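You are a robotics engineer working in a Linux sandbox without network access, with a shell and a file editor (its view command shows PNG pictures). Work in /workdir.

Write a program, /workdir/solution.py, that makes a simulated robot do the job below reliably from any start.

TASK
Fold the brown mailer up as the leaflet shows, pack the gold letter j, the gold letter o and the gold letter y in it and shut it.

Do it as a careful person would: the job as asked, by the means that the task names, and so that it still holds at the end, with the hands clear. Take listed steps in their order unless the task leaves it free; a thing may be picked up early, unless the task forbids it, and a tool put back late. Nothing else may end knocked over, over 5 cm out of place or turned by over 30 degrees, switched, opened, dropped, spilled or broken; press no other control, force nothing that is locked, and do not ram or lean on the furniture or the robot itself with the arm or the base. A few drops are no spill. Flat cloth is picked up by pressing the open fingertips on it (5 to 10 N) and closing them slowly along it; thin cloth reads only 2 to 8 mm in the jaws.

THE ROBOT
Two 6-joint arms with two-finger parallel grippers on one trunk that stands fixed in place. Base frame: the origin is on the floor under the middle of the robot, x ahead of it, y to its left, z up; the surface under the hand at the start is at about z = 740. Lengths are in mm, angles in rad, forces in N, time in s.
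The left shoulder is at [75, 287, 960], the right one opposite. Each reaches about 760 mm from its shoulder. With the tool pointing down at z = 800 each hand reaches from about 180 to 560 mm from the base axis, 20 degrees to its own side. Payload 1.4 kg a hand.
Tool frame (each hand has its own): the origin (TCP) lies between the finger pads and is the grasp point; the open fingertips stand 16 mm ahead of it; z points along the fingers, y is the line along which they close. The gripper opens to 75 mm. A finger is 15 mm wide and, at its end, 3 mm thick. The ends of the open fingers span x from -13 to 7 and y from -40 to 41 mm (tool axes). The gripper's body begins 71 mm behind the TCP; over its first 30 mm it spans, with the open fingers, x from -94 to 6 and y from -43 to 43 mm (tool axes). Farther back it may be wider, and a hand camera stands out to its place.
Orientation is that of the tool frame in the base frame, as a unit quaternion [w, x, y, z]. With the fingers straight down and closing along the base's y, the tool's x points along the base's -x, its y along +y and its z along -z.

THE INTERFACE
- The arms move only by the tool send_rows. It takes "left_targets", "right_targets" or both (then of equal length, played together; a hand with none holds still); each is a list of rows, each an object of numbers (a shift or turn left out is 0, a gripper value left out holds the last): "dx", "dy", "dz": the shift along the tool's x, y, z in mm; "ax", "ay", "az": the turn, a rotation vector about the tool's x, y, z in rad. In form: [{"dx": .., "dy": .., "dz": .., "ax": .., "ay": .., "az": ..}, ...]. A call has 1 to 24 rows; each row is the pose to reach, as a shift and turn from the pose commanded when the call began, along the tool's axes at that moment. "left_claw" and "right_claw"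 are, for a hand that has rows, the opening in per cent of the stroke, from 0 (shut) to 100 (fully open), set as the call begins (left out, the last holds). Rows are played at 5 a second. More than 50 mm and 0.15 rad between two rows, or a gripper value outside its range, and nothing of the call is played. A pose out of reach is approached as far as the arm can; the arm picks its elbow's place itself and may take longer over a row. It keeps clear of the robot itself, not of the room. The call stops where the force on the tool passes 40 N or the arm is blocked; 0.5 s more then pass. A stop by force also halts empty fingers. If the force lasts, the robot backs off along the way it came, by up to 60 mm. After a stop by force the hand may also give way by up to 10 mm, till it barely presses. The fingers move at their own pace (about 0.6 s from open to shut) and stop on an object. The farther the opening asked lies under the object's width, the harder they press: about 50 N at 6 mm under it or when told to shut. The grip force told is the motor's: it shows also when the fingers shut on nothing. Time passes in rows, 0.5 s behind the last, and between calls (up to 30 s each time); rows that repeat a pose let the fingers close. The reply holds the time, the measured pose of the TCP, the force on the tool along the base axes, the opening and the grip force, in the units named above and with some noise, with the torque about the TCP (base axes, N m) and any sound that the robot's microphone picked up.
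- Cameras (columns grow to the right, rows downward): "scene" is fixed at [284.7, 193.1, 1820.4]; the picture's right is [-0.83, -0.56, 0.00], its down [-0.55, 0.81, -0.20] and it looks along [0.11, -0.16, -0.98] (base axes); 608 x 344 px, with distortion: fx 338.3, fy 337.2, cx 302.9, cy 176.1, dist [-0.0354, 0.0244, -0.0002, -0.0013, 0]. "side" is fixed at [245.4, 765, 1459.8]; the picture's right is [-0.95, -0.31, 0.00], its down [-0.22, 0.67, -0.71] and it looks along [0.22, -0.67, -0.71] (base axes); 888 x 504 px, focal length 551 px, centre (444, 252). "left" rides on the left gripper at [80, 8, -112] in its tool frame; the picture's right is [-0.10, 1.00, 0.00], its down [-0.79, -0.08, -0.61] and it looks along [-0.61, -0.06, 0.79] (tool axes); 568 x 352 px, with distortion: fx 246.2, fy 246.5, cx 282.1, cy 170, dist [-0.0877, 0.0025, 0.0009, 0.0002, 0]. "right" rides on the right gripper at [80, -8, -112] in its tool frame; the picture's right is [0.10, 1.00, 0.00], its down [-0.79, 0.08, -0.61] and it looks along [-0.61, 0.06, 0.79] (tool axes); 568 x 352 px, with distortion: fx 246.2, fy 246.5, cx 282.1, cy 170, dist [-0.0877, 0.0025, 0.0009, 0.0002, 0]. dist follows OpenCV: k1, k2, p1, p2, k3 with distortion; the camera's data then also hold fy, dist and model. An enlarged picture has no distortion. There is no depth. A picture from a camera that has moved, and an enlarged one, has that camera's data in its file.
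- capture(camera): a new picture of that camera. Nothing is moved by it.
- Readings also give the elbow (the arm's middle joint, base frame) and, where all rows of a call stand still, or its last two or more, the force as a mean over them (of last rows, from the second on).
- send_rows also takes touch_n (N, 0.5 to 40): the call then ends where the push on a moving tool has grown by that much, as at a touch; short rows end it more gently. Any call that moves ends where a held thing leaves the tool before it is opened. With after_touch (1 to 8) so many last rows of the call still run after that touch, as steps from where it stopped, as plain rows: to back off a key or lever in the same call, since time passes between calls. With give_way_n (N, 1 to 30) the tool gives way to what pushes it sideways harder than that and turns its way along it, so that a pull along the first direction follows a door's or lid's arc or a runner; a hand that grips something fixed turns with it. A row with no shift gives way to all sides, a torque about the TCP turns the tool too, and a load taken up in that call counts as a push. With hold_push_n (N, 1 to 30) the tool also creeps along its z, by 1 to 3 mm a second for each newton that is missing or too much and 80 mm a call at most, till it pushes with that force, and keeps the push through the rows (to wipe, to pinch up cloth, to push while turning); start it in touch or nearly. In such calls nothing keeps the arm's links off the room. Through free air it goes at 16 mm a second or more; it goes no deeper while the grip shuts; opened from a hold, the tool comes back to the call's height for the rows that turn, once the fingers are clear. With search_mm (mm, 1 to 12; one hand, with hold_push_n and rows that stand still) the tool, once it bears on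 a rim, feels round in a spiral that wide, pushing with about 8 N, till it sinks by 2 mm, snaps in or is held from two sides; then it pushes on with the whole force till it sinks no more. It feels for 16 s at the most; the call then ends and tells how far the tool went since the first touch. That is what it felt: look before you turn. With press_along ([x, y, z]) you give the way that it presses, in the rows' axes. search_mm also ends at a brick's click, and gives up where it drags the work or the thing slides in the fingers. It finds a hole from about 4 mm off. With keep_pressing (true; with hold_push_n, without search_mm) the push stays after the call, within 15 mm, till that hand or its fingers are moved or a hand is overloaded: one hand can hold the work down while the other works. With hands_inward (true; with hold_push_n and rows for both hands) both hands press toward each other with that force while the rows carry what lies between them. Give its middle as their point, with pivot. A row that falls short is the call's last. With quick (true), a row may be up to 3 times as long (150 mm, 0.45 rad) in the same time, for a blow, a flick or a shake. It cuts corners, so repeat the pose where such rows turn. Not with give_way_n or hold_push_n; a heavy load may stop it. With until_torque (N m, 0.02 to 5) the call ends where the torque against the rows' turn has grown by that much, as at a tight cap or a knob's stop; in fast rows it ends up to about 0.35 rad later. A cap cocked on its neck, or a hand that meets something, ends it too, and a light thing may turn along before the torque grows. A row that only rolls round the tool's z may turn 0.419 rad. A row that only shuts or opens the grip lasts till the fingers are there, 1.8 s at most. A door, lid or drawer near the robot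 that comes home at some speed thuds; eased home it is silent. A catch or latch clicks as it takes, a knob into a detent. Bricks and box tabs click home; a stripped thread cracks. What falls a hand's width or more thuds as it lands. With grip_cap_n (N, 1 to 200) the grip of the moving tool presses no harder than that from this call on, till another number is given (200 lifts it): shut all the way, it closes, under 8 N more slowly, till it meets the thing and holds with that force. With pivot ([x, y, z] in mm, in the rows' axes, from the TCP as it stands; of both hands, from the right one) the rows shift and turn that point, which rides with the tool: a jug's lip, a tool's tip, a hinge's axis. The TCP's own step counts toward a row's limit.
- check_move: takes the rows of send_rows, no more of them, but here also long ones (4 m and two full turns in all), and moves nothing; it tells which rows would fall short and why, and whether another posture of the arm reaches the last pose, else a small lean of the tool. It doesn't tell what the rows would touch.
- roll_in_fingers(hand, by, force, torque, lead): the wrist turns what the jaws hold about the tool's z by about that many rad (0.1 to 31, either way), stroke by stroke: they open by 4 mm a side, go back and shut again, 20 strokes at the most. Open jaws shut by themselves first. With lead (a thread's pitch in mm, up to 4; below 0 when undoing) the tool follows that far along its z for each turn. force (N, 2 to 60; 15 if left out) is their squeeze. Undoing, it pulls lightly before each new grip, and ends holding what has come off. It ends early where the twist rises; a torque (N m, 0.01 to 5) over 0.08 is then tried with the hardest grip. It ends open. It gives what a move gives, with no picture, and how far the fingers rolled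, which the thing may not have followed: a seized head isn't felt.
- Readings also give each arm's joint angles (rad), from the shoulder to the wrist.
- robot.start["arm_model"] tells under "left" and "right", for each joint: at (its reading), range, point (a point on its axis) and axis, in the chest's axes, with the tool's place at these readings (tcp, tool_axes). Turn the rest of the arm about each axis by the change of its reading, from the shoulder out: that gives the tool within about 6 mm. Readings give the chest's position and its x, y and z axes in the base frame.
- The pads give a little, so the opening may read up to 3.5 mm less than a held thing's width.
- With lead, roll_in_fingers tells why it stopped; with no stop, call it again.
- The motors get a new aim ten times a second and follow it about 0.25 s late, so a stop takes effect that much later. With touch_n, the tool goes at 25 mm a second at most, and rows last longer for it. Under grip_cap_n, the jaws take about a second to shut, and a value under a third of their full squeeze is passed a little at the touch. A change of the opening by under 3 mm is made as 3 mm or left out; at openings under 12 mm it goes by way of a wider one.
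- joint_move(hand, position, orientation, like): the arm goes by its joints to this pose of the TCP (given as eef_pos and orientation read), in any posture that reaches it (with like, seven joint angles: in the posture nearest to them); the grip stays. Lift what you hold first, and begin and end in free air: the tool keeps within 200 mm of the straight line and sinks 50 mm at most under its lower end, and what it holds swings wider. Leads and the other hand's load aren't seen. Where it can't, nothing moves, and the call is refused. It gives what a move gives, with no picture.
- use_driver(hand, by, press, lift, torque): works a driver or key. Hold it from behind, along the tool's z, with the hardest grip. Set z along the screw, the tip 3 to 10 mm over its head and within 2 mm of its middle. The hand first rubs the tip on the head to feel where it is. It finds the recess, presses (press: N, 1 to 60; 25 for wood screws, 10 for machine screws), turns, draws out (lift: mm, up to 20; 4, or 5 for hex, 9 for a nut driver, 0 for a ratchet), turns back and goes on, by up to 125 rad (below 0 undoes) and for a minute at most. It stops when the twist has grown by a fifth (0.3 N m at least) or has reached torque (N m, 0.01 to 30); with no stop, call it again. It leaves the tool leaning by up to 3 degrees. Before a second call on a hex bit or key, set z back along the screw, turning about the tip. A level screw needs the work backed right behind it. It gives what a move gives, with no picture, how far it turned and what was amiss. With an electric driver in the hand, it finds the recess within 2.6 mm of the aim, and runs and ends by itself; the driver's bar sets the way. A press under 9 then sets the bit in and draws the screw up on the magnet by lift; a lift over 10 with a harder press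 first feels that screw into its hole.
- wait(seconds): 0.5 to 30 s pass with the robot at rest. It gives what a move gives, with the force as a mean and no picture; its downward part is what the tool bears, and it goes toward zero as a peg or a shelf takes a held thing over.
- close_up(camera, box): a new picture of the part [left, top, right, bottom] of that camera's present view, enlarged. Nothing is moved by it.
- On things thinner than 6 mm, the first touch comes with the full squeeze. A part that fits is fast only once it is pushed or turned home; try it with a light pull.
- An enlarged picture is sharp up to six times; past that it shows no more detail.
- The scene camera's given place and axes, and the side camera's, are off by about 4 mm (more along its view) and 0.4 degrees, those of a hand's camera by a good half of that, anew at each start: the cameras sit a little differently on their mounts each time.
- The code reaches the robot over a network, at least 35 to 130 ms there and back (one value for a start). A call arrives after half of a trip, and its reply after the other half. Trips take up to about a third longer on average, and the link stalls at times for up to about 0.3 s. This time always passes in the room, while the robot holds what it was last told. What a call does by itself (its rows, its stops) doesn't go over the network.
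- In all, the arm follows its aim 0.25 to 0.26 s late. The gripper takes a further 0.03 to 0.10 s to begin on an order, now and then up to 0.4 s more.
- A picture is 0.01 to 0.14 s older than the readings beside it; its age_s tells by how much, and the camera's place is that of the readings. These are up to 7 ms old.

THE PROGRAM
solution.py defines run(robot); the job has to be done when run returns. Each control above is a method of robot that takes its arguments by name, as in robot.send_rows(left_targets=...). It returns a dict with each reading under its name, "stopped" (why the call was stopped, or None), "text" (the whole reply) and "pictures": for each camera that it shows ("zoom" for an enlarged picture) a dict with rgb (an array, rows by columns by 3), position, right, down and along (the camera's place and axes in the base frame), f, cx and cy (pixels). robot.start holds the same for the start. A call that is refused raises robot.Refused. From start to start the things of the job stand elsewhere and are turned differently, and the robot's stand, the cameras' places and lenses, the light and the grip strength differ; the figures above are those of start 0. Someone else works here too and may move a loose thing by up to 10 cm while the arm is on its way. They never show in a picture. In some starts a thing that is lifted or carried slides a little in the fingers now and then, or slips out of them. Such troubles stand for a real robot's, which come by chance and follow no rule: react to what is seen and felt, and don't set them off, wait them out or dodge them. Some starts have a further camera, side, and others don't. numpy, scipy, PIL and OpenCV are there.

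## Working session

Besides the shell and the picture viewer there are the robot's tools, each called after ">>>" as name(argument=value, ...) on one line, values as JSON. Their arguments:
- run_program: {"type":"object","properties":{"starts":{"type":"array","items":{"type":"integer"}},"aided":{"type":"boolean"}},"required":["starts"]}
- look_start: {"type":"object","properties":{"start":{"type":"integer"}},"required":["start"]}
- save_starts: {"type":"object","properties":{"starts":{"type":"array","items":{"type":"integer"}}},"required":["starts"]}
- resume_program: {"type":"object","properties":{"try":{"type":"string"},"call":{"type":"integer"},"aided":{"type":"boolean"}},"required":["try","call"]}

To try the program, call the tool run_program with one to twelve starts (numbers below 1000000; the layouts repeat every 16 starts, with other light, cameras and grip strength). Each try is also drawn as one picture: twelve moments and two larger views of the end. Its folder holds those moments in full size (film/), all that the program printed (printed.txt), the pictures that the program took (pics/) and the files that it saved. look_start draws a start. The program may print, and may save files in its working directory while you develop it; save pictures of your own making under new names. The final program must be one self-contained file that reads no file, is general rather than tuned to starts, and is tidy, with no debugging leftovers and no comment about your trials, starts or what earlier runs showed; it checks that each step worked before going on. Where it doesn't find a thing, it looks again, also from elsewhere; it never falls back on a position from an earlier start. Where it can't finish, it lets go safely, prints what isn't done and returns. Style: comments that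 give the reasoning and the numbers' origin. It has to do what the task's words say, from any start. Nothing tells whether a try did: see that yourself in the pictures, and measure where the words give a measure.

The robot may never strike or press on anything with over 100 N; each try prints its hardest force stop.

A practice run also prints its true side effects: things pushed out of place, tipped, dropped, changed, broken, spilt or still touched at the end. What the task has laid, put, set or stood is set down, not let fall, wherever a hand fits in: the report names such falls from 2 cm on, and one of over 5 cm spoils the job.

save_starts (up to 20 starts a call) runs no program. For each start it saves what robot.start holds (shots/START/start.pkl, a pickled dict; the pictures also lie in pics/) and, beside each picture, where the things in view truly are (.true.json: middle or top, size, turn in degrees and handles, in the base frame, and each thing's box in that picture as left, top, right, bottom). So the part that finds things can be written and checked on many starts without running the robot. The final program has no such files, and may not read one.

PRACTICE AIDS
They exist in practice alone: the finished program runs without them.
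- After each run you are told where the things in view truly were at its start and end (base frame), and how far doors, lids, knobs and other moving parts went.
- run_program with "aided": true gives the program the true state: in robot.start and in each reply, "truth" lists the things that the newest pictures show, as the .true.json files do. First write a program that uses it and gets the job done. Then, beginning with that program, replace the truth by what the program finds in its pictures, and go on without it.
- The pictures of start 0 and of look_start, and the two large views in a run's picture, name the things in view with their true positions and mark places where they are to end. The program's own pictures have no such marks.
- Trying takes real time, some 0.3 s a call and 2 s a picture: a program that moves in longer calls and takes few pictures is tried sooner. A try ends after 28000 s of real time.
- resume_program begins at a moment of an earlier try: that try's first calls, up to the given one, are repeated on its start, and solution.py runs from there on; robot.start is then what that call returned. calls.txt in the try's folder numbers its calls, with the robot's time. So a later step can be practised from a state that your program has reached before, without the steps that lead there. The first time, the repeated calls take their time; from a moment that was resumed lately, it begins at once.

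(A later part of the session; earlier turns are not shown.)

```bash
cd /workdir/dev; cat k8_fold.py
```

```text
from k7_look import *  # DEV


def flap(side):
    return ("outer", side), ("rim", side), ("inner", side)


class Folding(Looking):
    """The folds.  Paths follow the panels' arcs about their creases."""

    def hold_down(self, arm, point, banks=(40, 25, 10)):
        def plan(choice):
            tool = tip_at(point, attitude(0, choice[0], -arm.side * choice[1]), x=5 * np.sign(choice[0]))
            return [up(tool, 70), up(tool, 8), self.bearing(arm, up(tool, 2), 12)]

        path = plan(self.choose(arm, [(lean, bank) for bank in banks for lean in (10, 22, 34, 0, -12, 44)], plan))
        self.approach(arm, path[0], jaws=0)
        self.go(arm, path[1:])
        self.note("hold")  # DEV

    def straddle(self, name):
        """Lift a panel that lies flat: one fingertip stands on the card at the crease, the other takes the
        panel's end, and the hand turns about the crease."""
        arm, side = self.left, name[1]
        u, length, turn = {"back ear": (90, EAR_END - EAR_V, 52), "front ear": (-82, EAR_END - EAR_V, 52),
                           "inner": (-20 if side == 1 else 0, SIDE_END - INNER_V, 48)}[name[0]]
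        crease = abs(PANELS[name][1][1])
        opening = min(length + 4, 75)
        foot = np.array([u, side * (crease + length - opening), CARD])

        def plan(lean, deeper=0.0):
            axes = attitude(0, lean, -side * np.degrees((CARD + deeper) / opening))
            tool = tip_at([u, side * (crease + length), -deeper], axes, x=6 * np.sign(lean), y=side * opening / 2)
            near = [shifted(tool, [0, side * out, z]) for out, z in ((12, 70), (12, 8), (12, -1), (-3, -1))]
            return near + [self.bearing(arm, crease_turn(name, a) @ tool, 20, foot) for a in np.linspace(0, turn, 6)]

        lean = self.choose(arm, (15, 22, 30, 38, 8, 0, -8), plan)
        for deeper in (1.5, 3, 4.5):      # a fingertip that stands too high rides over the card's end
            path = plan(lean, deeper)
            self.approach(arm, path[0], jaws=opening)
            self.reach(arm, path[1:4], 50)
            self.note("tips")  # DEV
            self.go(arm, path[4], 40)
            self.note("tips")  # DEV
            self.go(arm, path[4], jaws=0, grip_cap_n=7.5, rest=1)
            self.note("tips")  # DEV
            self.go(arm, path[5:], 70)
            self.note("raised", name)  # DEV
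            lifted = arm.width > length / 2
            self.go(arm, path[-1] if lifted else up(self.where(arm), 10), jaws=75, grip_cap_n=200, rest=1)
            self.go(arm, [up(self.where(arm), 8), up(self.where(arm), 30)])
            if lifted:
                self.travel(arm, up(path[0], 15))
                self.angles[name] = 20
                return
        raise Setback("a panel's end slips from the finger")

    def fold_ear(self, arm, name):
        side = name[1]
        u = 88 if name[0] == "back ear" else -84

        def plan(choice):
            lean, bank, end_bank = choice

            def finger(angle, radius, below, up_finger=0):
                axes = attitude(0, lean, -side * np.interp(angle, (60, 130), (bank, end_bank)))
                point = apply(crease_turn(name, angle), [u, side * (EAR_V + radius), CARD / 2 - below])
                return tip_at(point + up_finger * axes[:, 2], axes)

            scoop = [finger(a, EAR_END - EAR_V, 0, 12) for a in (18, 27, 36, 45, 55)]
            beside = shifted(scoop[0], [0, side * 18, 0])
            return ([up(beside, 70), beside] + scoop
                    + [finger(a, 45, 4.5) for a in (75, 100, 120, 140, 160, 172, 183, 160, 135, 110, 85, 70)]
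                    + [up(finger(70, 52, 4.5), 50)])

        path = plan(self.choose(arm, [(lean, *banks) for banks in ((22, 0), (12, -10), (40, 40))
                                      for lean in (15, 25, 35, 5, -5)], plan))
        self.approach(arm, path[0], jaws=0)
        self.go(arm, path[1:7], 70)
        self.note("scooped", name)  # DEV
        self.go(arm, path[7:14], 80, rest=1)
        self.note("over", name)  # DEV
        self.go(arm, path[14:], 100)
        self.angles[name] = 89
        self.note("free", name)  # DEV

    def ear_grip(self, name, wall_angle, lean, reach=(44, 48)):
        """Tool pose with the jaws on a standing ear."""
        wall = PANELS[name][0]
        u = WALL_U + reach[0]
        point = apply(crease_turn(wall, wall_angle), [u if wall == "back" else -u, name[1] * EAR_V, reach[1]])
        return pose(point, attitude(0, lean))

    def slide(self, arm, tool, goal):
        """Carry the mailer over the table, gripped at tool, until its frame is at goal."""
        start = self.box
        self.hands.move(arm, [between(start, goal, k) @ tool for k in np.linspace(0, 1, 6)[1:]], 70, rest=1)
        self.box = goal

    def pinch(self, arm, tool, above):
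        self.approach(arm, above, jaws=34)
        self.go(arm, tool, 100)
        self.go(arm, tool, jaws=0, grip_cap_n=40, rest=1)
        self.note("pinch")  # DEV
        expect(arm.width > 1, "the fingers missed the ear")

    def let_go(self, arm, height=75):
        self.go(arm, self.where(arm), jaws=30, grip_cap_n=200)
        self.lift_off(arm, height)

    def raise_wall(self, wall, enough, most):
        """Pinch the wall's left ear and turn the hand with it about the crease.  The wrist has 50 to 60 degrees
        for that; each stroke leaves the wall higher, and the last one keeps hold of it."""
        arm, way = self.left, 1 if wall == "back" else -1

        def turned(grip, start, end):
            """The crease's spring would lift the floor off the table, so the hand also bears down."""
            return [self.bearing(arm, crease_turn(wall, a - start) @ grip, np.interp(a, (15, 50), (0, 4)),
                                 np.array([way * WALL_U, EAR_V, 0])) for a in np.linspace(start, end, 6)]

        def last_lean(angle):
            return np.interp(angle, (50, 90), (48, 56) if wall == "back" else (-44, -26))

        for _ in range(8):
            start = min(self.angles.get(wall, 0), most - 16)

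            def plan(choice):
                lean, turn = choice
                grip = self.ear_grip((wall + " ear", 1), start, lean, (54, 34))
                above = pose(grip[:3, 3] + [0, 0, 50], attitude(0, lean + 8 * way))
                return [above] + [crease_turn(wall, a) @ grip for a in np.linspace(0, turn, 4)]

            choices = [(last_lean(start + turn) - way * (turn + spare), turn)
                       for turn in np.arange(min(most - start, 72), 15, -3) for spare in (0, 4, 8, 12)]
            lean, turn = self.choose(arm, choices, plan, 0.05)
            above, grip, *_, high = plan((lean, turn))
            self.pinch(arm, grip, above)
            self.go(arm, turned(grip, start, start + turn)[1:], 60, rest=1)
            expect(arm.width > 1, "the ear slipped from the fingers")
            top = self.angles[wall] = start + turn
            self.note("wall %d+%d lean %d" % (start, turn, lean), "box", wall, "lid", (wall + " ear", 1))  # DEV
            self.look(wall)
            self.note("  seen %.0f" % self.angles[wall])  # DEV
            if self.angles[wall] < top - 6:      # the ear has turned in the fingers
                top = self.angles[wall]
            self.angles[wall] = top
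            if top >= enough:
                return
            rest = self.angles[wall] = 0.6 * (top - 15) - (7 if wall == "back" else 1)
            self.go(arm, [crease_turn(wall, a - top) @ high for a in np.linspace(top, rest, 5)[1:]], 70)
            self.let_go(arm, 50)
        raise Setback(f"the {wall} wall could not be raised")

    def flap_point(self, side, angles, along, below):
        """A point on the side flap's inner wall, at a distance along it from its crease."""
        place = panel_poses(dict(zip((("outer", side), ("rim", side), ("inner", side)), angles)))["inner", side]
        return apply(place, [0, side * (INNER_V + along), CARD / 2 - below])

    def raise_flap(self, arm, peak):
        side = arm.side
        start, rest = self.angles.get(("outer", side), 0), 0.6 * (peak - 15) - 2

        def plan(lean):
            def finger(angles, along, below, up_finger=0):
                axes = attitude(0, lean, -side * 42)
                return tip_at(self.flap_point(side, angles, along, below) + up_finger * axes[:, 2], axes)

            scoop = [finger(np.add(a, (start, 0, 0)), 70, 0, 14) for a in ((0, 0, 15), (3, 1, 20), (10, 4, 24), (20, 8, 28))]
            beside = shifted(scoop[0], [0, side * 28, 0])
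            push = [finger((a, 8, 33), 55, 4.5) for a in np.linspace(start + 35, peak, 4)]
            back = [finger(a, 52, 4.5) for a in ((peak - 20, 10, 28), (rest + 3, 4, 22), (rest - 8, 0, 18))]
            return [up(beside, 70), beside] + scoop + push + back + [shifted(back[-1], [0, side * 45, 20]),
                                                                     shifted(back[-1], [0, side * 45, 80])]

        path = plan(self.choose(arm, (10, 20, 30, 0), plan))
        self.approach(arm, path[0], jaws=0)
        self.go(arm, path[1:6], 70)
        self.note("scooped", *[(n, side) for n in ("outer", "rim", "inner")])  # DEV
        self.go(arm, path[6:10], 90)
        self.note("flap up", "box", *[(n, side) for n in ("outer", "rim", "inner")])  # DEV
        self.go(arm, path[10:], 120)
        self.angles.update({("outer", side): rest, ("rim", side): 1, ("inner", side): 22})
        self.note("free", *[(n, side) for n in ("outer", "rim", "inner")])  # DEV

    def prop_walls(self):
        """The left hand raises each wall in turn; the right hand's fingers take it over, lying across its ear."""
        holder, helper = self.right, self.left
        axes = attitude(-90, -38)
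        edge = np.array([-27, 0, -1])

        def finger(angle, tilt, newtons):
            spot = apply(crease_turn("front", angle), [-WALL_U - 70.9, -EAR_V, 29])
            tool = hinge(spot, V, -tilt * DEG) @ pose(spot - axes @ (edge + [0, -33.5, 0]), axes)
            return self.bearing(holder, tool, newtons, spot + [0 if tilt else 33, 0, 0], 0.15 * U if tilt else 0 * U)

        def check_hold(tilt):
            expect(gap(self.where(holder), finger(90, tilt, 0), 0) < 18, "a wall has slipped from under the finger")

        self.raise_wall("front", 85, 92)
        angle = self.angles["front"]
        self.travel(holder, up(finger(angle, 10, 0), 45), jaws=62)
        self.go(holder, [up(finger(angle, 10, 0), 10), finger(angle, 10, 4), finger(90, 10, 12)], 50, rest=1)
        self.note("front held", "box", "front", ("front ear", -1))  # DEV
        self.let_go(helper, 50)
        self.go(holder, finger(92, 10, 12), 40, rest=1)
        self.angles["front"] = 90
        self.note("front up %.0f" % gap(self.where(holder), finger(90, 10, 0), 0), "box", "front", ("front ear", -1))  # DEV
        check_hold(10)
        self.raise_wall("back", 85, 89)      # past 90 degrees, the lid's wing stands in the side flap's way
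        self.go(holder, shifted(finger(92, 0, 18), -2 * U), 30, rest=1)
        for _ in range(3):
            for _ in range(2):      # the hand settles on both ears alike when it is commanded from where it has got to
                here = self.where(holder)
                self.go(holder, self.bearing(holder, here, 20, apply(here, edge) - 3 * U), 30, rest=1)
            self.note("both held %.0f" % gap(self.where(holder), finger(90, 0, 0), 0), "box", "front", "back", ("front ear", -1), ("back ear", -1))  # DEV
            self.let_go(helper, 100)
            self.go(helper, shifted(self.where(helper), [0, 150, 15]), 150)
            self.note("helper off", "box", "front", "back", "lid", ("front ear", 1), ("back ear", 1))  # DEV
            check_hold(0)
            self.look("back", "front")
            self.note("  seen %.0f %.0f" % (self.angles["front"], self.angles["back"]))  # DEV
            lower = min(("front", "back"), key=self.angles.get)
            if self.angles[lower] > 78:      # else the ear would stand higher than the rim that is to cover it
                return
            self.raise_wall(lower, 85, 89)
        raise Setback("the walls do not stay up")

    def wall_grip(self, side):
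        """Tool pose with the jaws deep over a side wall."""
        return tip_at([-18, side * 95, 22], attitude(0, 16))

    def roll_flap(self, arm):
        """One fingertip raises the outer wall and then wipes the rest of the flap over its top.  Rim and inner wall
        yield at nearly the same moment, to about 7 N at 25 mm.  Nearer, the fingertip catches in a crease;
        farther off, or sliding toward the creases, it bends the inner wall's alone."""
        side, rest = arm.side, self.angles["outer", arm.side]
        top = np.array([-22, side * SIDE_V, 76.5])

        def finger(spot, opening, bank, lean=16):
            return tip_at(spot, attitude(0, lean, -side * bank), y=-side * (opening / 2 + 1.5))

        def on_flap(angles, along, *hand):
            return finger(self.flap_point(side, angles, along, 1.5) + top[0] * U, *hand)

        def plan(lean):
            bank = min(62 - 0.4 * rest, 54)
            under = [on_flap((rest + a, 1, 21), along, 6, bank, lean)
                     for a, along in ((max(-18, 4 - rest), 78), (max(-8, 7 - rest), 52), (3, 20), (9, -8))]
            rise = [on_flap((a, 0, 0), -16, 6, np.interp(a, (45, 88), (bank, 28)), np.interp(a, (56, 75), (lean, 16)))
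                    for a in np.linspace(rest + 14, 90, 5)]
            return [shifted(under[0], [0, side * 22, z]) for z in (100, 0)] + under + rise

        path = plan(self.choose(arm, (16, 8, 2), plan, 0.1))
        self.approach(arm, path[0], jaws=6)
        self.go(arm, path[1:], 80)
        self.note("up", "box", *flap(side))  # DEV
        expect(gap(self.where(arm), path[-1], 0) < 20, "the flap does not come up")
        self.angles.update(dict(zip(flap(side), (90, 45, 45))))
        self.go(arm, [on_flap((90, 1, 21), -6, 44, 26)] * 3 + [on_flap((88, 0, 20), 22, 44, 24)], 50, jaws=44, rest=1)
        slack, angle = np.zeros(3), 0
        for _ in range(16):
            tip = (apply(self.where(arm), [0, -side * 23.5, FINGERTIP]) - top) * [0, -side, 1]
            radius, reached = np.linalg.norm(tip), np.degrees(np.arctan2(tip[1], tip[2]))
            self.note(" r %.1f phi %.0f" % (radius, reached), *flap(side))  # DEV
            if angle > 132:
                return
            angle = np.clip(reached + np.interp(radius, (16, 22), (6, 25)), 5, 138)
            turn = rx(side * angle * DEG)
            spot = top + turn @ [0, 0, np.clip(radius + 2.5, 25, 26 + angle / 10)]
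            bank = np.interp(angle, (24, 57, 97, 138), (24, 20, 20, 14))
            newtons = np.interp(angle, (5, 24, 57, 97, 138), (1, 3, 6, 6, 4))
            slack = self.follow(arm, [(finger(spot, 44, bank), newtons * turn @ [0, -side, 0.45], spot, None)], slack=slack)
        raise Setback("the flap does not roll over")

    def palm(self, side, height, bank=0, newtons=0):
        """The pose with the jaws over a side wall and the palm so high over its rim.  With newtons, the pose
        to command for that press; the soft arm presses harder on a line that slants away from its shoulder."""
        tool = hinge(np.array([0, side * 95, 48]), U, side * bank * DEG) @ tip_at([17, side * 95, 15.5 + height], attitude(0, 32))
        spot = np.array([-32, side * 95, 79])
        slant = (spot - apply(inv(self.box), arm_root(side))) * [1, 1, 0] / 1400
        return self.bearing(self.left if side == 1 else self.right, tool, newtons, spot, slant)

    def seat_tabs(self, arm):
        """The jaws bring the tabs over their slots and the palm presses on the rim.  Clamped, the inner wall cannot
        slide down, and from an opening of 10.5 mm on the tabs stand on the floor; the double wall is 9 mm thick."""
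        side = arm.side

        def move(height, bank=0, newtons=0, speed=40, **options):
            self.go(arm, self.palm(side, height, bank, newtons), speed, **options)
            self.note("seat h%d b%d N%d j%s" % (height, bank, newtons, options.get("jaws", "")), "box", *flap(side))  # DEV

        move(7, speed=60, jaws=40, grip_cap_n=200, rest=1)
        for k, newtons in enumerate((21, 24, 26, 26)):
            move(6, jaws=14, rest=2)
            expect(gap(self.where(arm), self.palm(side, 6), 0) < 22, "the hand does not get over the wall")
            move(4, jaws=0, rest=3)
            expect(arm.width > 5, "the wall is not between the fingers")
            if (k + self.variant) % 2 == 0:
                for opening in (9.4, 8.9, 8.4):
                    move(3, jaws=opening, rest=4)
                    if arm.width < 10:
                        break
                move(-3, speed=25)
                for bank in (0, 5, -3, 2):
                    if self.hands.clicks < 2:
                        move(-3, bank, newtons, rest=1)
            else:
                move(-3, 0, 12, rest=1)
                move(-3, 14, newtons, rest=1)
                move(-3, 14, newtons, jaws=13, rest=2)
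                for bank in (9, 5, 2):
                    if self.hands.clicks < 2:
                        move(-3, bank, newtons, 25, rest=1)
            move(-3, 2, newtons, jaws=17, rest=2)
            if self.hands.clicks >= 2:
                move(-3, 6, 26, rest=2)
                self.go(arm, self.where(arm), 60)
                self.note("seat end", "box", *flap(side))  # DEV
                return
        raise Setback("the tabs did not click")

    def roll_in(self, arm):
        if self.angles["outer", arm.side] < 75:
            self.roll_flap(arm)
        else:
            self.approach(arm, self.palm(arm.side, 90), jaws=40)
        self.keep("roll%d" % arm.side)  # DEV
        self.seat_tabs(arm)
        self.angles.update(dict.fromkeys(flap(arm.side), 90))
        self.leave_wall(arm)

    def hold_wall(self, goal):
        """The left hand takes the mailer by its finished wall and slides it to goal."""
        grip = self.wall_grip(1)
        self.approach(self.left, up(grip, 90), jaws=34)
        self.go(self.left, grip, rest=1)
        self.go(self.left, grip, jaws=0, grip_cap_n=40, rest=2)
        self.note("wall held", "box")  # DEV
        expect(5 < self.left.width < 15, "the fingers missed the wall")
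        self.look()
        self.slide(self.left, self.where(self.left), goal)

    def leave_wall(self, arm):
        self.go(arm, self.where(arm), jaws=26, grip_cap_n=200, rest=1)
        grip = shifted(self.wall_grip(arm.side), V * (apply(self.where(arm), [0, 0, -20])[1] - arm.side * 95))
        self.go(arm, grip, 50)
        self.go(arm, up(grip, 90), 150)

    def lid_path(self, side):
        """From before the upright lid, past the tuck's side edge, to where the jaws lie on the lid itself."""
        return [tip_at([u, side * v, z], attitude(-side * 90, lean, side * bank))
                for u, v, z, lean, bank in ((5, 128, 215, 42, 12), (WALL_U, 108, 212, 42, 8), (WALL_U, 70, 198, 45, 3),
                                            (WALL_U, 52, 181, 45, 0))]

    def hold_lid(self, arm):
        path = self.lid_path(arm.side)
        self.approach(arm, path[0], jaws=44)
        self.go(arm, path[1:], 120)
        self.go(arm, path[-1], jaws=0, grip_cap_n=40, rest=2)
        self.note("lid held", "box", "lid", "tuck")  # DEV
        expect(arm.width > 1, "the fingers missed the lid")

    def release_lid(self, arm):
        self.go(arm, self.where(arm), jaws=44, grip_cap_n=200, rest=1)
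        self.go(arm, self.lid_path(arm.side)[::-1], 150)

    def fold_wing(self, arm):
        side = arm.side

        def plan(bank):
            def finger(angle, gap=0.0):
                axes = attitude(0, np.interp(angle, (0, 80, 165), (0, 12, 56)), -side * bank)
                place = panel_poses({"back": 90, ("wing", side): angle})["wing", side]
                normal = -place[:3, 2]
                spot = apply(place, [LID_U + 68, side * (WING_V + 44), -gap])
                return tip_at(spot + normal * (np.abs(normal @ axes[:, :2]) @ [6.5, 3]), axes)

            behind = finger(0, 14)
            return ([shifted(finger(60), [35, side * 90, 20]), shifted(behind, [0, side * 45, 10]), behind]
                    + [finger(a) for a in (0, 20, 40, 60, 80, 100, 120, 140, 160, 176)] + [finger(176, -9)]
                    + [finger(a) for a in (160, 140, 120, 100, 80)] + [shifted(finger(80), [-10, side * 70, 15])])

        path = plan(self.choose(arm, (45, 55, 35, 25), plan))
        self.approach(arm, path[0], jaws=0)
        self.go(arm, path[1:4], 120)
        self.go(arm, path[4:8], 80)
        self.note("wing 80", "box", "lid", ("wing", side))  # DEV
        self.go(arm, path[8:14], 80, rest=1)
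        self.note("wing over", "box", "lid", ("wing", side))  # DEV
        self.go(arm, path[14:], 100)
        self.angles["wing", side] = 89
        self.note("free", "box", "lid", ("wing", side))  # DEV

    def crease_tuck(self, arm):
        grip = tip_at([WALL_U, arm.side * 58, 233], attitude(-arm.side * 90, 70))

        def turned(lid, tuck, newtons):
            place = lid_places(lid, tuck)[1]
            return self.bearing(arm, place @ inv(lid_places(0, 0)[1]) @ grip, newtons, apply(place, [TUCK_U, 0, 0]))

        self.go(arm, self.where(arm), jaws=24, grip_cap_n=200, rest=1)
        self.go(arm, grip)
        self.go(arm, grip, jaws=0, grip_cap_n=40, rest=2)
        self.go(arm, [turned(-4 * k, 102 * k, 6) for k in np.linspace(0, 1, 9)], 80, rest=1)
        self.note("tuck", "box", "lid", "tuck")  # DEV
        self.angles["tuck"] = 46
        self.go(arm, [turned(-3, 85, 5), turned(-2, 65, 4), turned(0, 46, 0)], 90, rest=1)
        self.go(arm, self.where(arm), jaws=30, grip_cap_n=200, rest=1)
        self.go(arm, shifted(self.where(arm), [0, arm.side * 60, 10]), 100)
        self.note("free", "box", "lid", "tuck")  # DEV

    def follow(self, arm, steps, speed=50.0, slack=np.zeros(3)):
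        """steps: (tool, force on the work, its point, jaws).  What the hand falls short by is added to the next
        step, since the joints' friction and the card's stiffness are known only roughly."""
        for tool, force, point, jaws in steps:
            self.go(arm, shifted(self.bearing(arm, tool, 1, point, force + np.array([0, 0, 1])), slack), speed, jaws, rest=1)
            slack = np.clip(slack + 0.8 * (tool[:3, 3] - self.where(arm)[:3, 3]), -14, 14)
            if jaws: self.note("follow %s" % slack.round(), "box", "lid", "tuck")  # DEV
        return slack

    def reach(self, arm, tools, speed=90):
        self.follow(arm, [(tool, np.zeros(3), None, None) for tool in tools], speed)

    def shut_lid(self, arm):
        def contacts(lid, tuck):
            on_lid, on_tuck = lid_places(lid, tuck)
            return apply(on_lid, [TUCK_U - 36, 0, 0]), apply(on_tuck, [TUCK_U + 42, 0, 0])

        def finger(spot, front, opening, tilt, newtons, slant):
            """The front (+1) or the rear (-1) fingertip at a spot."""
            tool = tip_at(spot, attitude(-arm.side * 90, 18, arm.side * tilt), x=7, y=-front * arm.side * opening / 2)
            return tool, newtons * np.array([np.sin(slant * DEG), 0, -np.cos(slant * DEG)]), spot, opening

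        def astride(lid):
            rear, front = contacts(lid, 117)
            return finger(front, 1, np.linalg.norm(rear - front), np.degrees(np.arctan2(*(rear - front)[[2, 0]])), 4, 0)

        start = finger(contacts(0, self.angles["tuck"])[1], 1, 56, 14, 0, 0)[0]
        self.approach(arm, shifted(start, [0, arm.side * 110, 28]), jaws=56)
        self.go(arm, up(start, 28))
        slack = self.follow(arm, [(up(start, 8), np.zeros(3), None, None)])
        slack = self.follow(arm, [finger(contacts(lid, tuck)[1], 1, 56, *rest) for lid, tuck, *rest in (
            (3, 60, 14, 1.5, 0), (9, 76, 10, 3, 3), (12, 92, 4, 4.5, 10), (12, 106, -3, 5, 14), (12, 115, -9, 5, 16))], slack=slack)
        slack = self.follow(arm, [astride(lid) for lid in (13, 24, 36, 48, 57, 63, 67, 67)], slack=slack)
        self.angles.update(lid=67, tuck=105)
        self.follow(arm, [finger(contacts(lid, 0)[0], -1, opening, tilt, newtons, lid - 85) for lid, opening, tilt, newtons in (
            (68, 49, 25, 4), (70, 70, 6, 5), (78, 70, 0, 6), (86, 70, 0, 7), (90, 70, 0, 14))], slack=slack)
        self.angles.update(lid=90, tuck=90)
        self.go(arm, [self.where(arm), up(self.where(arm), 15)], 25)
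        self.lift_off(arm, 70)
        self.note("off", "box", "lid", "tuck")  # DEV
```

```bash
cd /workdir/dev; cat k6_work.py k7_look.py
```

```text
from k5_letters import *  # DEV

U, V = np.array([1.0, 0, 0]), np.array([0, 1.0, 0])


def up(tool, height):
    return shifted(tool, [0, 0, height])


def crease_turn(name, degrees):
    """The motion that turns a panel about its crease, with its parent lying flat."""
    _, point, axis, _ = PANELS[name]
    return hinge(np.array([*point, CARD / 2]), (*axis, 0), degrees * DEG)


def lid_places(lid, tuck):
    """Poses of the lid and the tuck on the folded box."""
    places = panel_poses({"back": 90, "lid": lid, "tuck": tuck})
    return places["lid"], places["tuck"]


def parking_place(arm):
    return pose([170, 540 * arm.side, 1000], attitude(50 * arm.side))


class Moving:
    """Motions of the hands, given in the mailer's frame."""

    def __init__(self, robot):
        self.robot, self.hands = robot, Hands(robot)
        self.left, self.right = self.hands.left, self.hands.right
        self.box = station(400, 50, 0)     # the middle of the table, till the mailer has been found
        self.angles = {}                   # of the creases that have been folded, in degrees
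        self.note = lambda *a, **k: None  # DEV

    def go(self, arm, tools, speed=100.0, jaws=None, **options):
        tools = tools if isinstance(tools, list) else [tools]
        self.hands.move(arm, [self.box @ tool for tool in tools], speed, jaws, **options)

    def where(self, arm):
        return inv(self.box) @ arm.tool

    def bearing(self, arm, tool, newtons, point=None, sideways=(0, 0, 0)):
        """The pose to command so that the hand stays at tool and bears down with that force."""
        tool = self.box @ tool
        point = apply(tool, [0, 0, FINGERTIP]) if point is None else apply(self.box, point)
        return inv(self.box) @ pressed(arm.side, tool, newtons * self.box[:3, :3] @ (np.array([0, 0, -1]) + sideways), point)

    def clearance(self, arm, tool, opening, load):
        """Distance from the hand at tool to the raised panels and to the other hand."""
        other = self.hands.other(arm)
        points = apply(tool, np.r_[hand_points(opening), load])
        to_hand = cKDTree(apply(self.where(other), hand_points(other.width))).query(points)[0].min() - 6
        return min(card_clearance(points, self.angles), to_hand, points[:, 2].min(),
                   wrist_clearance(tool, self.where(other)) + 10)

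    def travel(self, arm, tool, jaws=None, load=np.zeros((0, 3)), speed=220):
        """Through free air, by the first of some ways round that keeps the hand 15 mm off everything,
        or, near the ends, no closer than it is there.  The jaws shut on leaving, or open on arrival."""
        start = inv(self.box) @ arm.aim
        ends = [(end[:3, 3], self.clearance(arm, end, arm.width, load) - 3) for end in (start, tool)]

        def spare(place):
            wanted = min(15, *(room + 0.15 * np.linalg.norm(place[:3, 3] - at) for at, room in ends))
            return self.clearance(arm, place, arm.width, load) - wanted

        detours = [(0, 0, 0), (0, 0, 40), (0, 80, 0), (0, 0, 90), (0, 100, 50), (-60, 0, 50), (0, 190, 0), (-60, 130, 60),
                   (0, 0, 150), (0, 190, 90), (-60, 260, 40)]
        offsets = [np.multiply(detour, [1, arm.side, 1]) for detour in detours]
        ways = []
        for i, k in sorted(itertools.product(range(len(offsets)), repeat=2), key=sum):
            stops = [self.box @ t for t in (start, shifted(start, offsets[i]), shifted(tool, offsets[k]), tool)]
            if min(arm.margin(stop) for stop in stops[1:3]) < min(0.03, arm.margin(stops[0]), arm.margin(stops[3])):
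                continue
            path = stops[:2] + arm.swing_path(*stops[1:3]) + stops[3:]
            ways.append((min(spare(inv(self.box) @ between(a, b, share)) for a, b in zip(path, path[1:])
                             for share in np.linspace(0, 1, int(np.linalg.norm(a[:3, 3] - b[:3, 3]) / 14) + 2)[1:]), path))
            if ways[-1][0] >= 0:
                break
        room, path = max(ways, key=lambda way: way[0])
        self.note("travel", room=room, a=ends[0][1], b=ends[1][1], tried=len(ways))  # DEV
        shutting = jaws is not None and jaws < arm.width
        self.hands.move(arm, path[1:], speed, **({"jaws": jaws, "grip_cap_n": 200} if shutting else {}))
        if arm.adrift:
            self.hands.jump(arm, path[-1])
        if jaws is not None and not shutting:
            self.go(arm, tool, jaws=jaws, grip_cap_n=200)

    def park(self, *arms):
        """Beside the table, where the scene camera sees past the arm."""
        for arm in arms:
            if gap(arm.aim, parking_place(arm)) > 40:
                self.travel(arm, inv(self.box) @ parking_place(arm))

    def lift_off(self, arm, height=90):
        """Straight up.  Where that is beyond the wrist's travel, the fingers lean away from the shoulder."""
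        here = self.where(arm)
        goal, axis = up(here, height), unit(np.cross(here[:3, 3] - apply(inv(self.box), arm_root(arm.side)), [0, 0, 1]))

        def plan(lean):
            return [hinge(goal[:3, 3], axis, lean * DEG) @ goal]

        self.go(arm, [up(here, 4)] + plan(self.choose(arm, (0, 6, 12, 18, 26, 34), plan, 0.03)), 150)

    def retreat(self):
        """Ease every push, let go, and rise over the flaps, which may spring up to 160 mm, before going aside."""
        for arm in (self.left, self.right):
            if gap(arm.aim, parking_place(arm)) > 40:
                with contextlib.suppress(Setback):
                    self.go(arm, self.where(arm), 60)
                    self.go(arm, self.where(arm), jaws=arm.width + 20 * (arm.width > 1), grip_cap_n=200, rest=2)
                    self.go(arm, up(self.where(arm), 30), 20)      # walls that spring open at once tip the mailer over
                    self.lift_off(arm, max(200 - self.where(arm)[2, 3], 50))
        for arm in (self.left, self.right):
            try:
                self.park(arm)
            except Setback:
                self.hands.jump(arm, parking_place(arm))

    def choose(self, arm, choices, plan, enough=0.15):
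        """The first choice whose poses all leave the arm some room, or else the one that leaves most."""
        other = self.hands.other(arm).aim
        best = (-np.inf, None)
        for choice in choices:
            room = min(min(arm.margin(self.box @ tool), wrist_clearance(self.box @ tool, other) / 150)
                       for tool in plan(choice))
            best = max(best, (room, choice), key=lambda entry: entry[0])
            if room > enough:
                break
        return best[1]
from k6_work import *  # DEV

BOARD = TABLE + 9      # top of the board that the letters lie on


def better(fit, bolder):
    """A flap's end can stand in for the mailer's, so a fit that departs further from what was expected
    counts only where it meets clearly more of the rim."""
    return bolder if bolder.share > fit.share + 0.05 else fit


class Looking(Moving):
    """Keeps track of the mailer with the scene camera, and uses the hands' cameras from nearby."""

    def __init__(self, robot):
        super().__init__(robot)
        self.scene_error = np.eye(4)       # from the scene camera's stated pose to its fitted one
        self.casts = {name: colour_cast(robot.start["pictures"][name], name != "scene") for name in ("scene", "left", "right")}
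        self.locked = set()                # panels that the tabs hold at right angles

    def scene_photo(self, points=None):
        """The whole scene, or the part with these points enlarged."""
        if points is None:
            picture = self.robot.capture(camera="scene")["pictures"]["scene"]
        else:
            whole = self.robot.start["pictures"]["scene"]
            at = Photo(whole, self.scene_error @ camera_pose(whole), self.casts["scene"]).pixels(points)
            size = np.array(whole["rgb"].shape[1::-1])
            box = np.r_[np.clip(at.min(0) - 14, 0, size - 28), np.clip(at.max(0) + 14, 28, size)]
            picture = self.robot.close_up(camera="scene", box=box.tolist())["pictures"]["zoom"]
        photo = Photo(picture, self.scene_error @ camera_pose(picture), self.casts["scene"])
        for arm in (self.left, self.right):
            photo.hide(arm_parts(arm.side, arm.read, arm.tool, arm.width))
        return photo

    def hand_photo(self, arm):
        self.hands.take(self.robot.wait(seconds=0.5))      # pictures are up to 0.14 s older than their pose
        picture = self.robot.capture(camera=arm.hand)["pictures"][arm.hand]
        photo = Photo(picture, arm.camera(picture), self.casts[arm.hand])
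        photo.hide(finger_parts(arm.tool, arm.width))
        return photo

    def overviews(self):
        """Photos of the table with the arms parked: the scene camera's, and if need be each hand's from above."""
        self.park(self.left, self.right)
        yield self.scene_photo()
        for arm in (self.right, self.left):
            self.travel(arm, inv(self.box) @ pose([300, 200 * arm.side, 1010], attitude(0, 14)), jaws=75)
            photo = self.hand_photo(arm)
            self.park(arm)
            yield photo

    def fit_mailer(self, box, names=(), spreads=(ON_TABLE,)):
        """Fit to a close-up of the place box.  The named panels may be at any angle."""
        angles = dict(self.angles)
        states = (angles, {**angles, **dict.fromkeys(names, 0)})
        photo = self.scene_photo(np.concatenate([faces[0] for state in states for faces in edge_points(box, state)]))

        def fit(box):
            play = dict.fromkeys(("lid", "tuck", ("wing", 1), ("wing", -1)), 3) if angles.get("back", 0) > 45 else {}
            play.update({name: 1.5 if name in self.locked else 6 for name in angles})
            best = Fit(photo, box, angles, spreads[0], play)
            for spread in spreads[1:] * int(best.share < 0.96):
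                best = better(best, Fit(photo, box, angles, spread, play))
            return best

        if names:
            box = fit(box).box
            for name in names + names[:-1]:
                angles[name] = panel_angle(photo, box, angles, name, range(0, 105, 4))
        return fit(box)

    def find_mailer(self, names=(), spread=ON_TABLE, turns=range(-44, 45, 4)):
        for photo in self.overviews():
            fit = self.fit_mailer(search_mailer(photo, self.box, self.angles, 300, turns), names, [spread])
            if fit.share > 0.7:
                return fit
        raise Unfinished("the mailer cannot be made out")

    def settle(self, fit):
        """Take the fitted place as the mailer's.  Gives how far that is from where it was thought to be."""
        before, self.box = self.box, station(*fit.box[:2, 3], heading_of(fit.box))
        self.note("look", fit=fit, before=before)  # DEV
        return gap(before, self.box)

    def with_walls(self, names):
        walls = ("back", "front", ("outer", 1), ("outer", -1))
        return names + tuple(name for name in walls if name in self.angles and name not in names)

    def look(self, *names):
        """Follow the mailer, and the named panels, with the hands where they are.
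        A good fit meets over nine tenths of the rim."""
        fit = self.fit_mailer(self.box, names, [IN_PLACE, ON_TABLE])
        if fit.share < 0.8:      # a wall or flap may stand otherwise than was thought
            fit = better(fit, self.fit_mailer(self.box, self.with_walls(names), [IN_PLACE]))
        if fit.share < 0.8:      # or the mailer may lie elsewhere
            elsewhere = search_mailer(self.scene_photo(), self.box, self.angles, 130, range(-44, 45, 4))
            fit = better(fit, self.fit_mailer(elsewhere, names))
        expect(fit.share > 0.55, "the mailer does not look as it should")
        self.angles.update({name: fit.angles[name] for name in names})
        return self.settle(fit)

    def survey(self, *names):
        """With the arms out of the way, measure the angles of the named panels."""
        self.park(self.right, self.left)
        fit = self.fit_mailer(self.box, names)
        if fit.share < 0.75:
            fit = self.find_mailer(self.with_walls(names))
        self.settle(fit)
        self.angles.update({name: fit.angles[name] for name in names})
        self.note("survey", *names)  # DEV

    def approach(self, arm, tool, jaws=None):
        """To a pose near the mailer, which may have been shifted meanwhile."""
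        self.travel(arm, tool, jaws)
        shift = self.look()
        if shift > 30:
            raise Setback("the mailer has been moved")
        if shift > 4:
            self.go(arm, tool)

    def calibration_views(self, arm):
        """Seven poses that show much of the blank from 265 mm, and differ as widely as can be in the joints."""
        photo = self.hand_photo(arm)
        edges = np.concatenate([faces[1] for faces in edge_points(self.box, {})])
        views = []
        for heading, lean, bank, u, v in itertools.product((-70, -45, -20, 5, 25), (-15, 0, 15, 30), (-15, 0, 15),
                                                           (0, 50, 100, 150), (-50, 30, 110, 190)):
            axes = attitude(heading * arm.side, lean, bank * arm.side)
            eye = apply(self.box, [u, v * arm.side, 0]) - 265 * axes @ [-0.35, 0, 0.94]
            tool = pose(eye - axes @ arm.mount[:3, 3], axes)
            # Nearer to the robot than x = 200, the beam that carries the arms hides the blank's front.
            if eye[0] > 200 and tool[2, 3] > TABLE + 85 and arm.margin(tool) > 0.12:
                photo.camera = tool @ arm.mount
                seen = sample(photo.clear, photo.pixels(edges)).mean()
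                views += [(seen, inverse(arm.side, tool)[0], tool)] * int(seen > 0.2)
        views = sorted(views, key=lambda view: -view[0])[:max(len(views) * 2 // 3, 12)]
        chosen = views[:1]
        while 0 < len(chosen) < 7:
            chosen.append(max(views, key=lambda view: min(np.linalg.norm(view[1] - other[1]) for other in chosen)))
        return [view[2] for view in chosen]

    def calibrate(self, arm):
        """Fit the arm's errors to its camera's views of the flat blank.  Gives whether that worked."""
        arm.sightings = []
        for tool in self.calibration_views(arm):
            with contextlib.suppress(Setback):      # a view from short of the pose serves as well
                self.travel(arm, inv(self.box) @ tool)
            photo = self.hand_photo(arm)
            fit = max((Fit(photo, guess, {}, IN_HAND)
                       for guess in (self.box, search_mailer(photo, self.box, {}, 60, range(-12, 13, 3)))),
                      key=lambda fit: fit.share)
            self.note("sighting", fit=fit, arm=arm)  # DEV
            if fit.share * fit.points > 55 and fit.share > 0.8:
                arm.add_sighting(photo, self.box, fit)
        before = self.box
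        self.survey()
        return len(arm.sightings) >= 5 and gap(before, self.box) < 3

    def find_letters(self, names):
        """The letters outside the mailer; looks from elsewhere till all of names are among them."""
        grid = level_grid(np.array([450, -50, BOARD + 12]), 480, 3)
        in_box = (np.abs(apply(inv(self.box), grid)[..., :2]) < [WALL_U + 5, SIDE_V + 5]).all(2)
        on_table = ~in_box & (np.abs(grid[..., 0] - 450) < 330)
        for by_hand, photo in enumerate(self.overviews()):
            gold = (sample(photo.gold, photo.pixels(grid)) > 0.5) & on_table
            _, labels, stats, _ = cv2.connectedComponentsWithStats(cv2.dilate(gold.astype(np.uint8), np.ones((3, 3))))
            areas = stats[:, cv2.CC_STAT_AREA] * 9      # a letter with its margin covers 1500 to 3000 square mm
            spots = [np.r_[grid[labels == k].mean(0)[:2], BOARD] for k in np.argsort(np.abs(areas - 2200))[:5]
                     if 700 < areas[k] < 9000]
            found = read_letters([(photo if by_hand else self.scene_photo(level_grid(spot, 45, 45).reshape(-1, 3)), spot)
                                  for spot in spots], 40, 0.7)
            grey, clear = (sample(layer, photo.pixels(grid)) for layer in (photo.grey, photo.clear))
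            for letter in found.values():      # the board is half as bright as the table, a shadow at least two thirds
                around = (np.abs(np.linalg.norm(grid - letter.place[:3, 3], axis=2) - 40) < 6) & (clear > 0.9)
                dark = np.mean(grey[around] < 0.62 * np.percentile(grey[on_table & (clear > 0.9)], 60)) if around.any() else 1
                letter.place[2, 3] = BOARD if dark > 0.1 else TABLE
                self.note("dark %.2f" % dark)  # DEV
            self.note("letters", found=found)  # DEV
            if all(name in found for name in names):
                break
        return found

    def see_letter(self, arm, letter):
        """Its place by the hand's camera, which leaves out most of the arm's errors."""
        seen = search_letter(self.hand_photo(arm), letter, 24, 24)
        self.note("seen", found={"b": seen}, arm=arm)  # DEV
        return seen

    def look_inside(self):
        """The letters on the mailer's floor, seen from over the left wall."""
        self.park(self.right)
        self.approach(self.left, pose([-12, -10, 178], attitude(-90, -10)), jaws=75)
        photo = self.hand_photo(self.left)
        found = read_letters([(photo, apply(self.box, [0, v, CARD])) for v in (-50, 0, 50)], 36, 0.55)
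        self.note("inside", found=found)  # DEV
        self.park(self.left)
        return found

    def lid_angle(self, arm, tool):
        """From above a lid that stands ajar looks shut; from low beside the mailer it shows against the table."""
        self.travel(arm, tool, jaws=75)
        photo = self.hand_photo(arm)
        self.park(arm)
        angle = panel_angle(photo, self.box, self.angles, "lid", range(0, 93, 2))
        fit = Fit(photo, self.box, {**self.angles, "lid": angle}, np.r_[[2] * 3, [0.005] * 3], {"lid": 6})
        self.note("lid angle %.0f %.0f %.2f %d" % (angle, fit.angles["lid"], fit.share, fit.points), "lid", "tuck")  # DEV
        return fit.angles["lid"]
```

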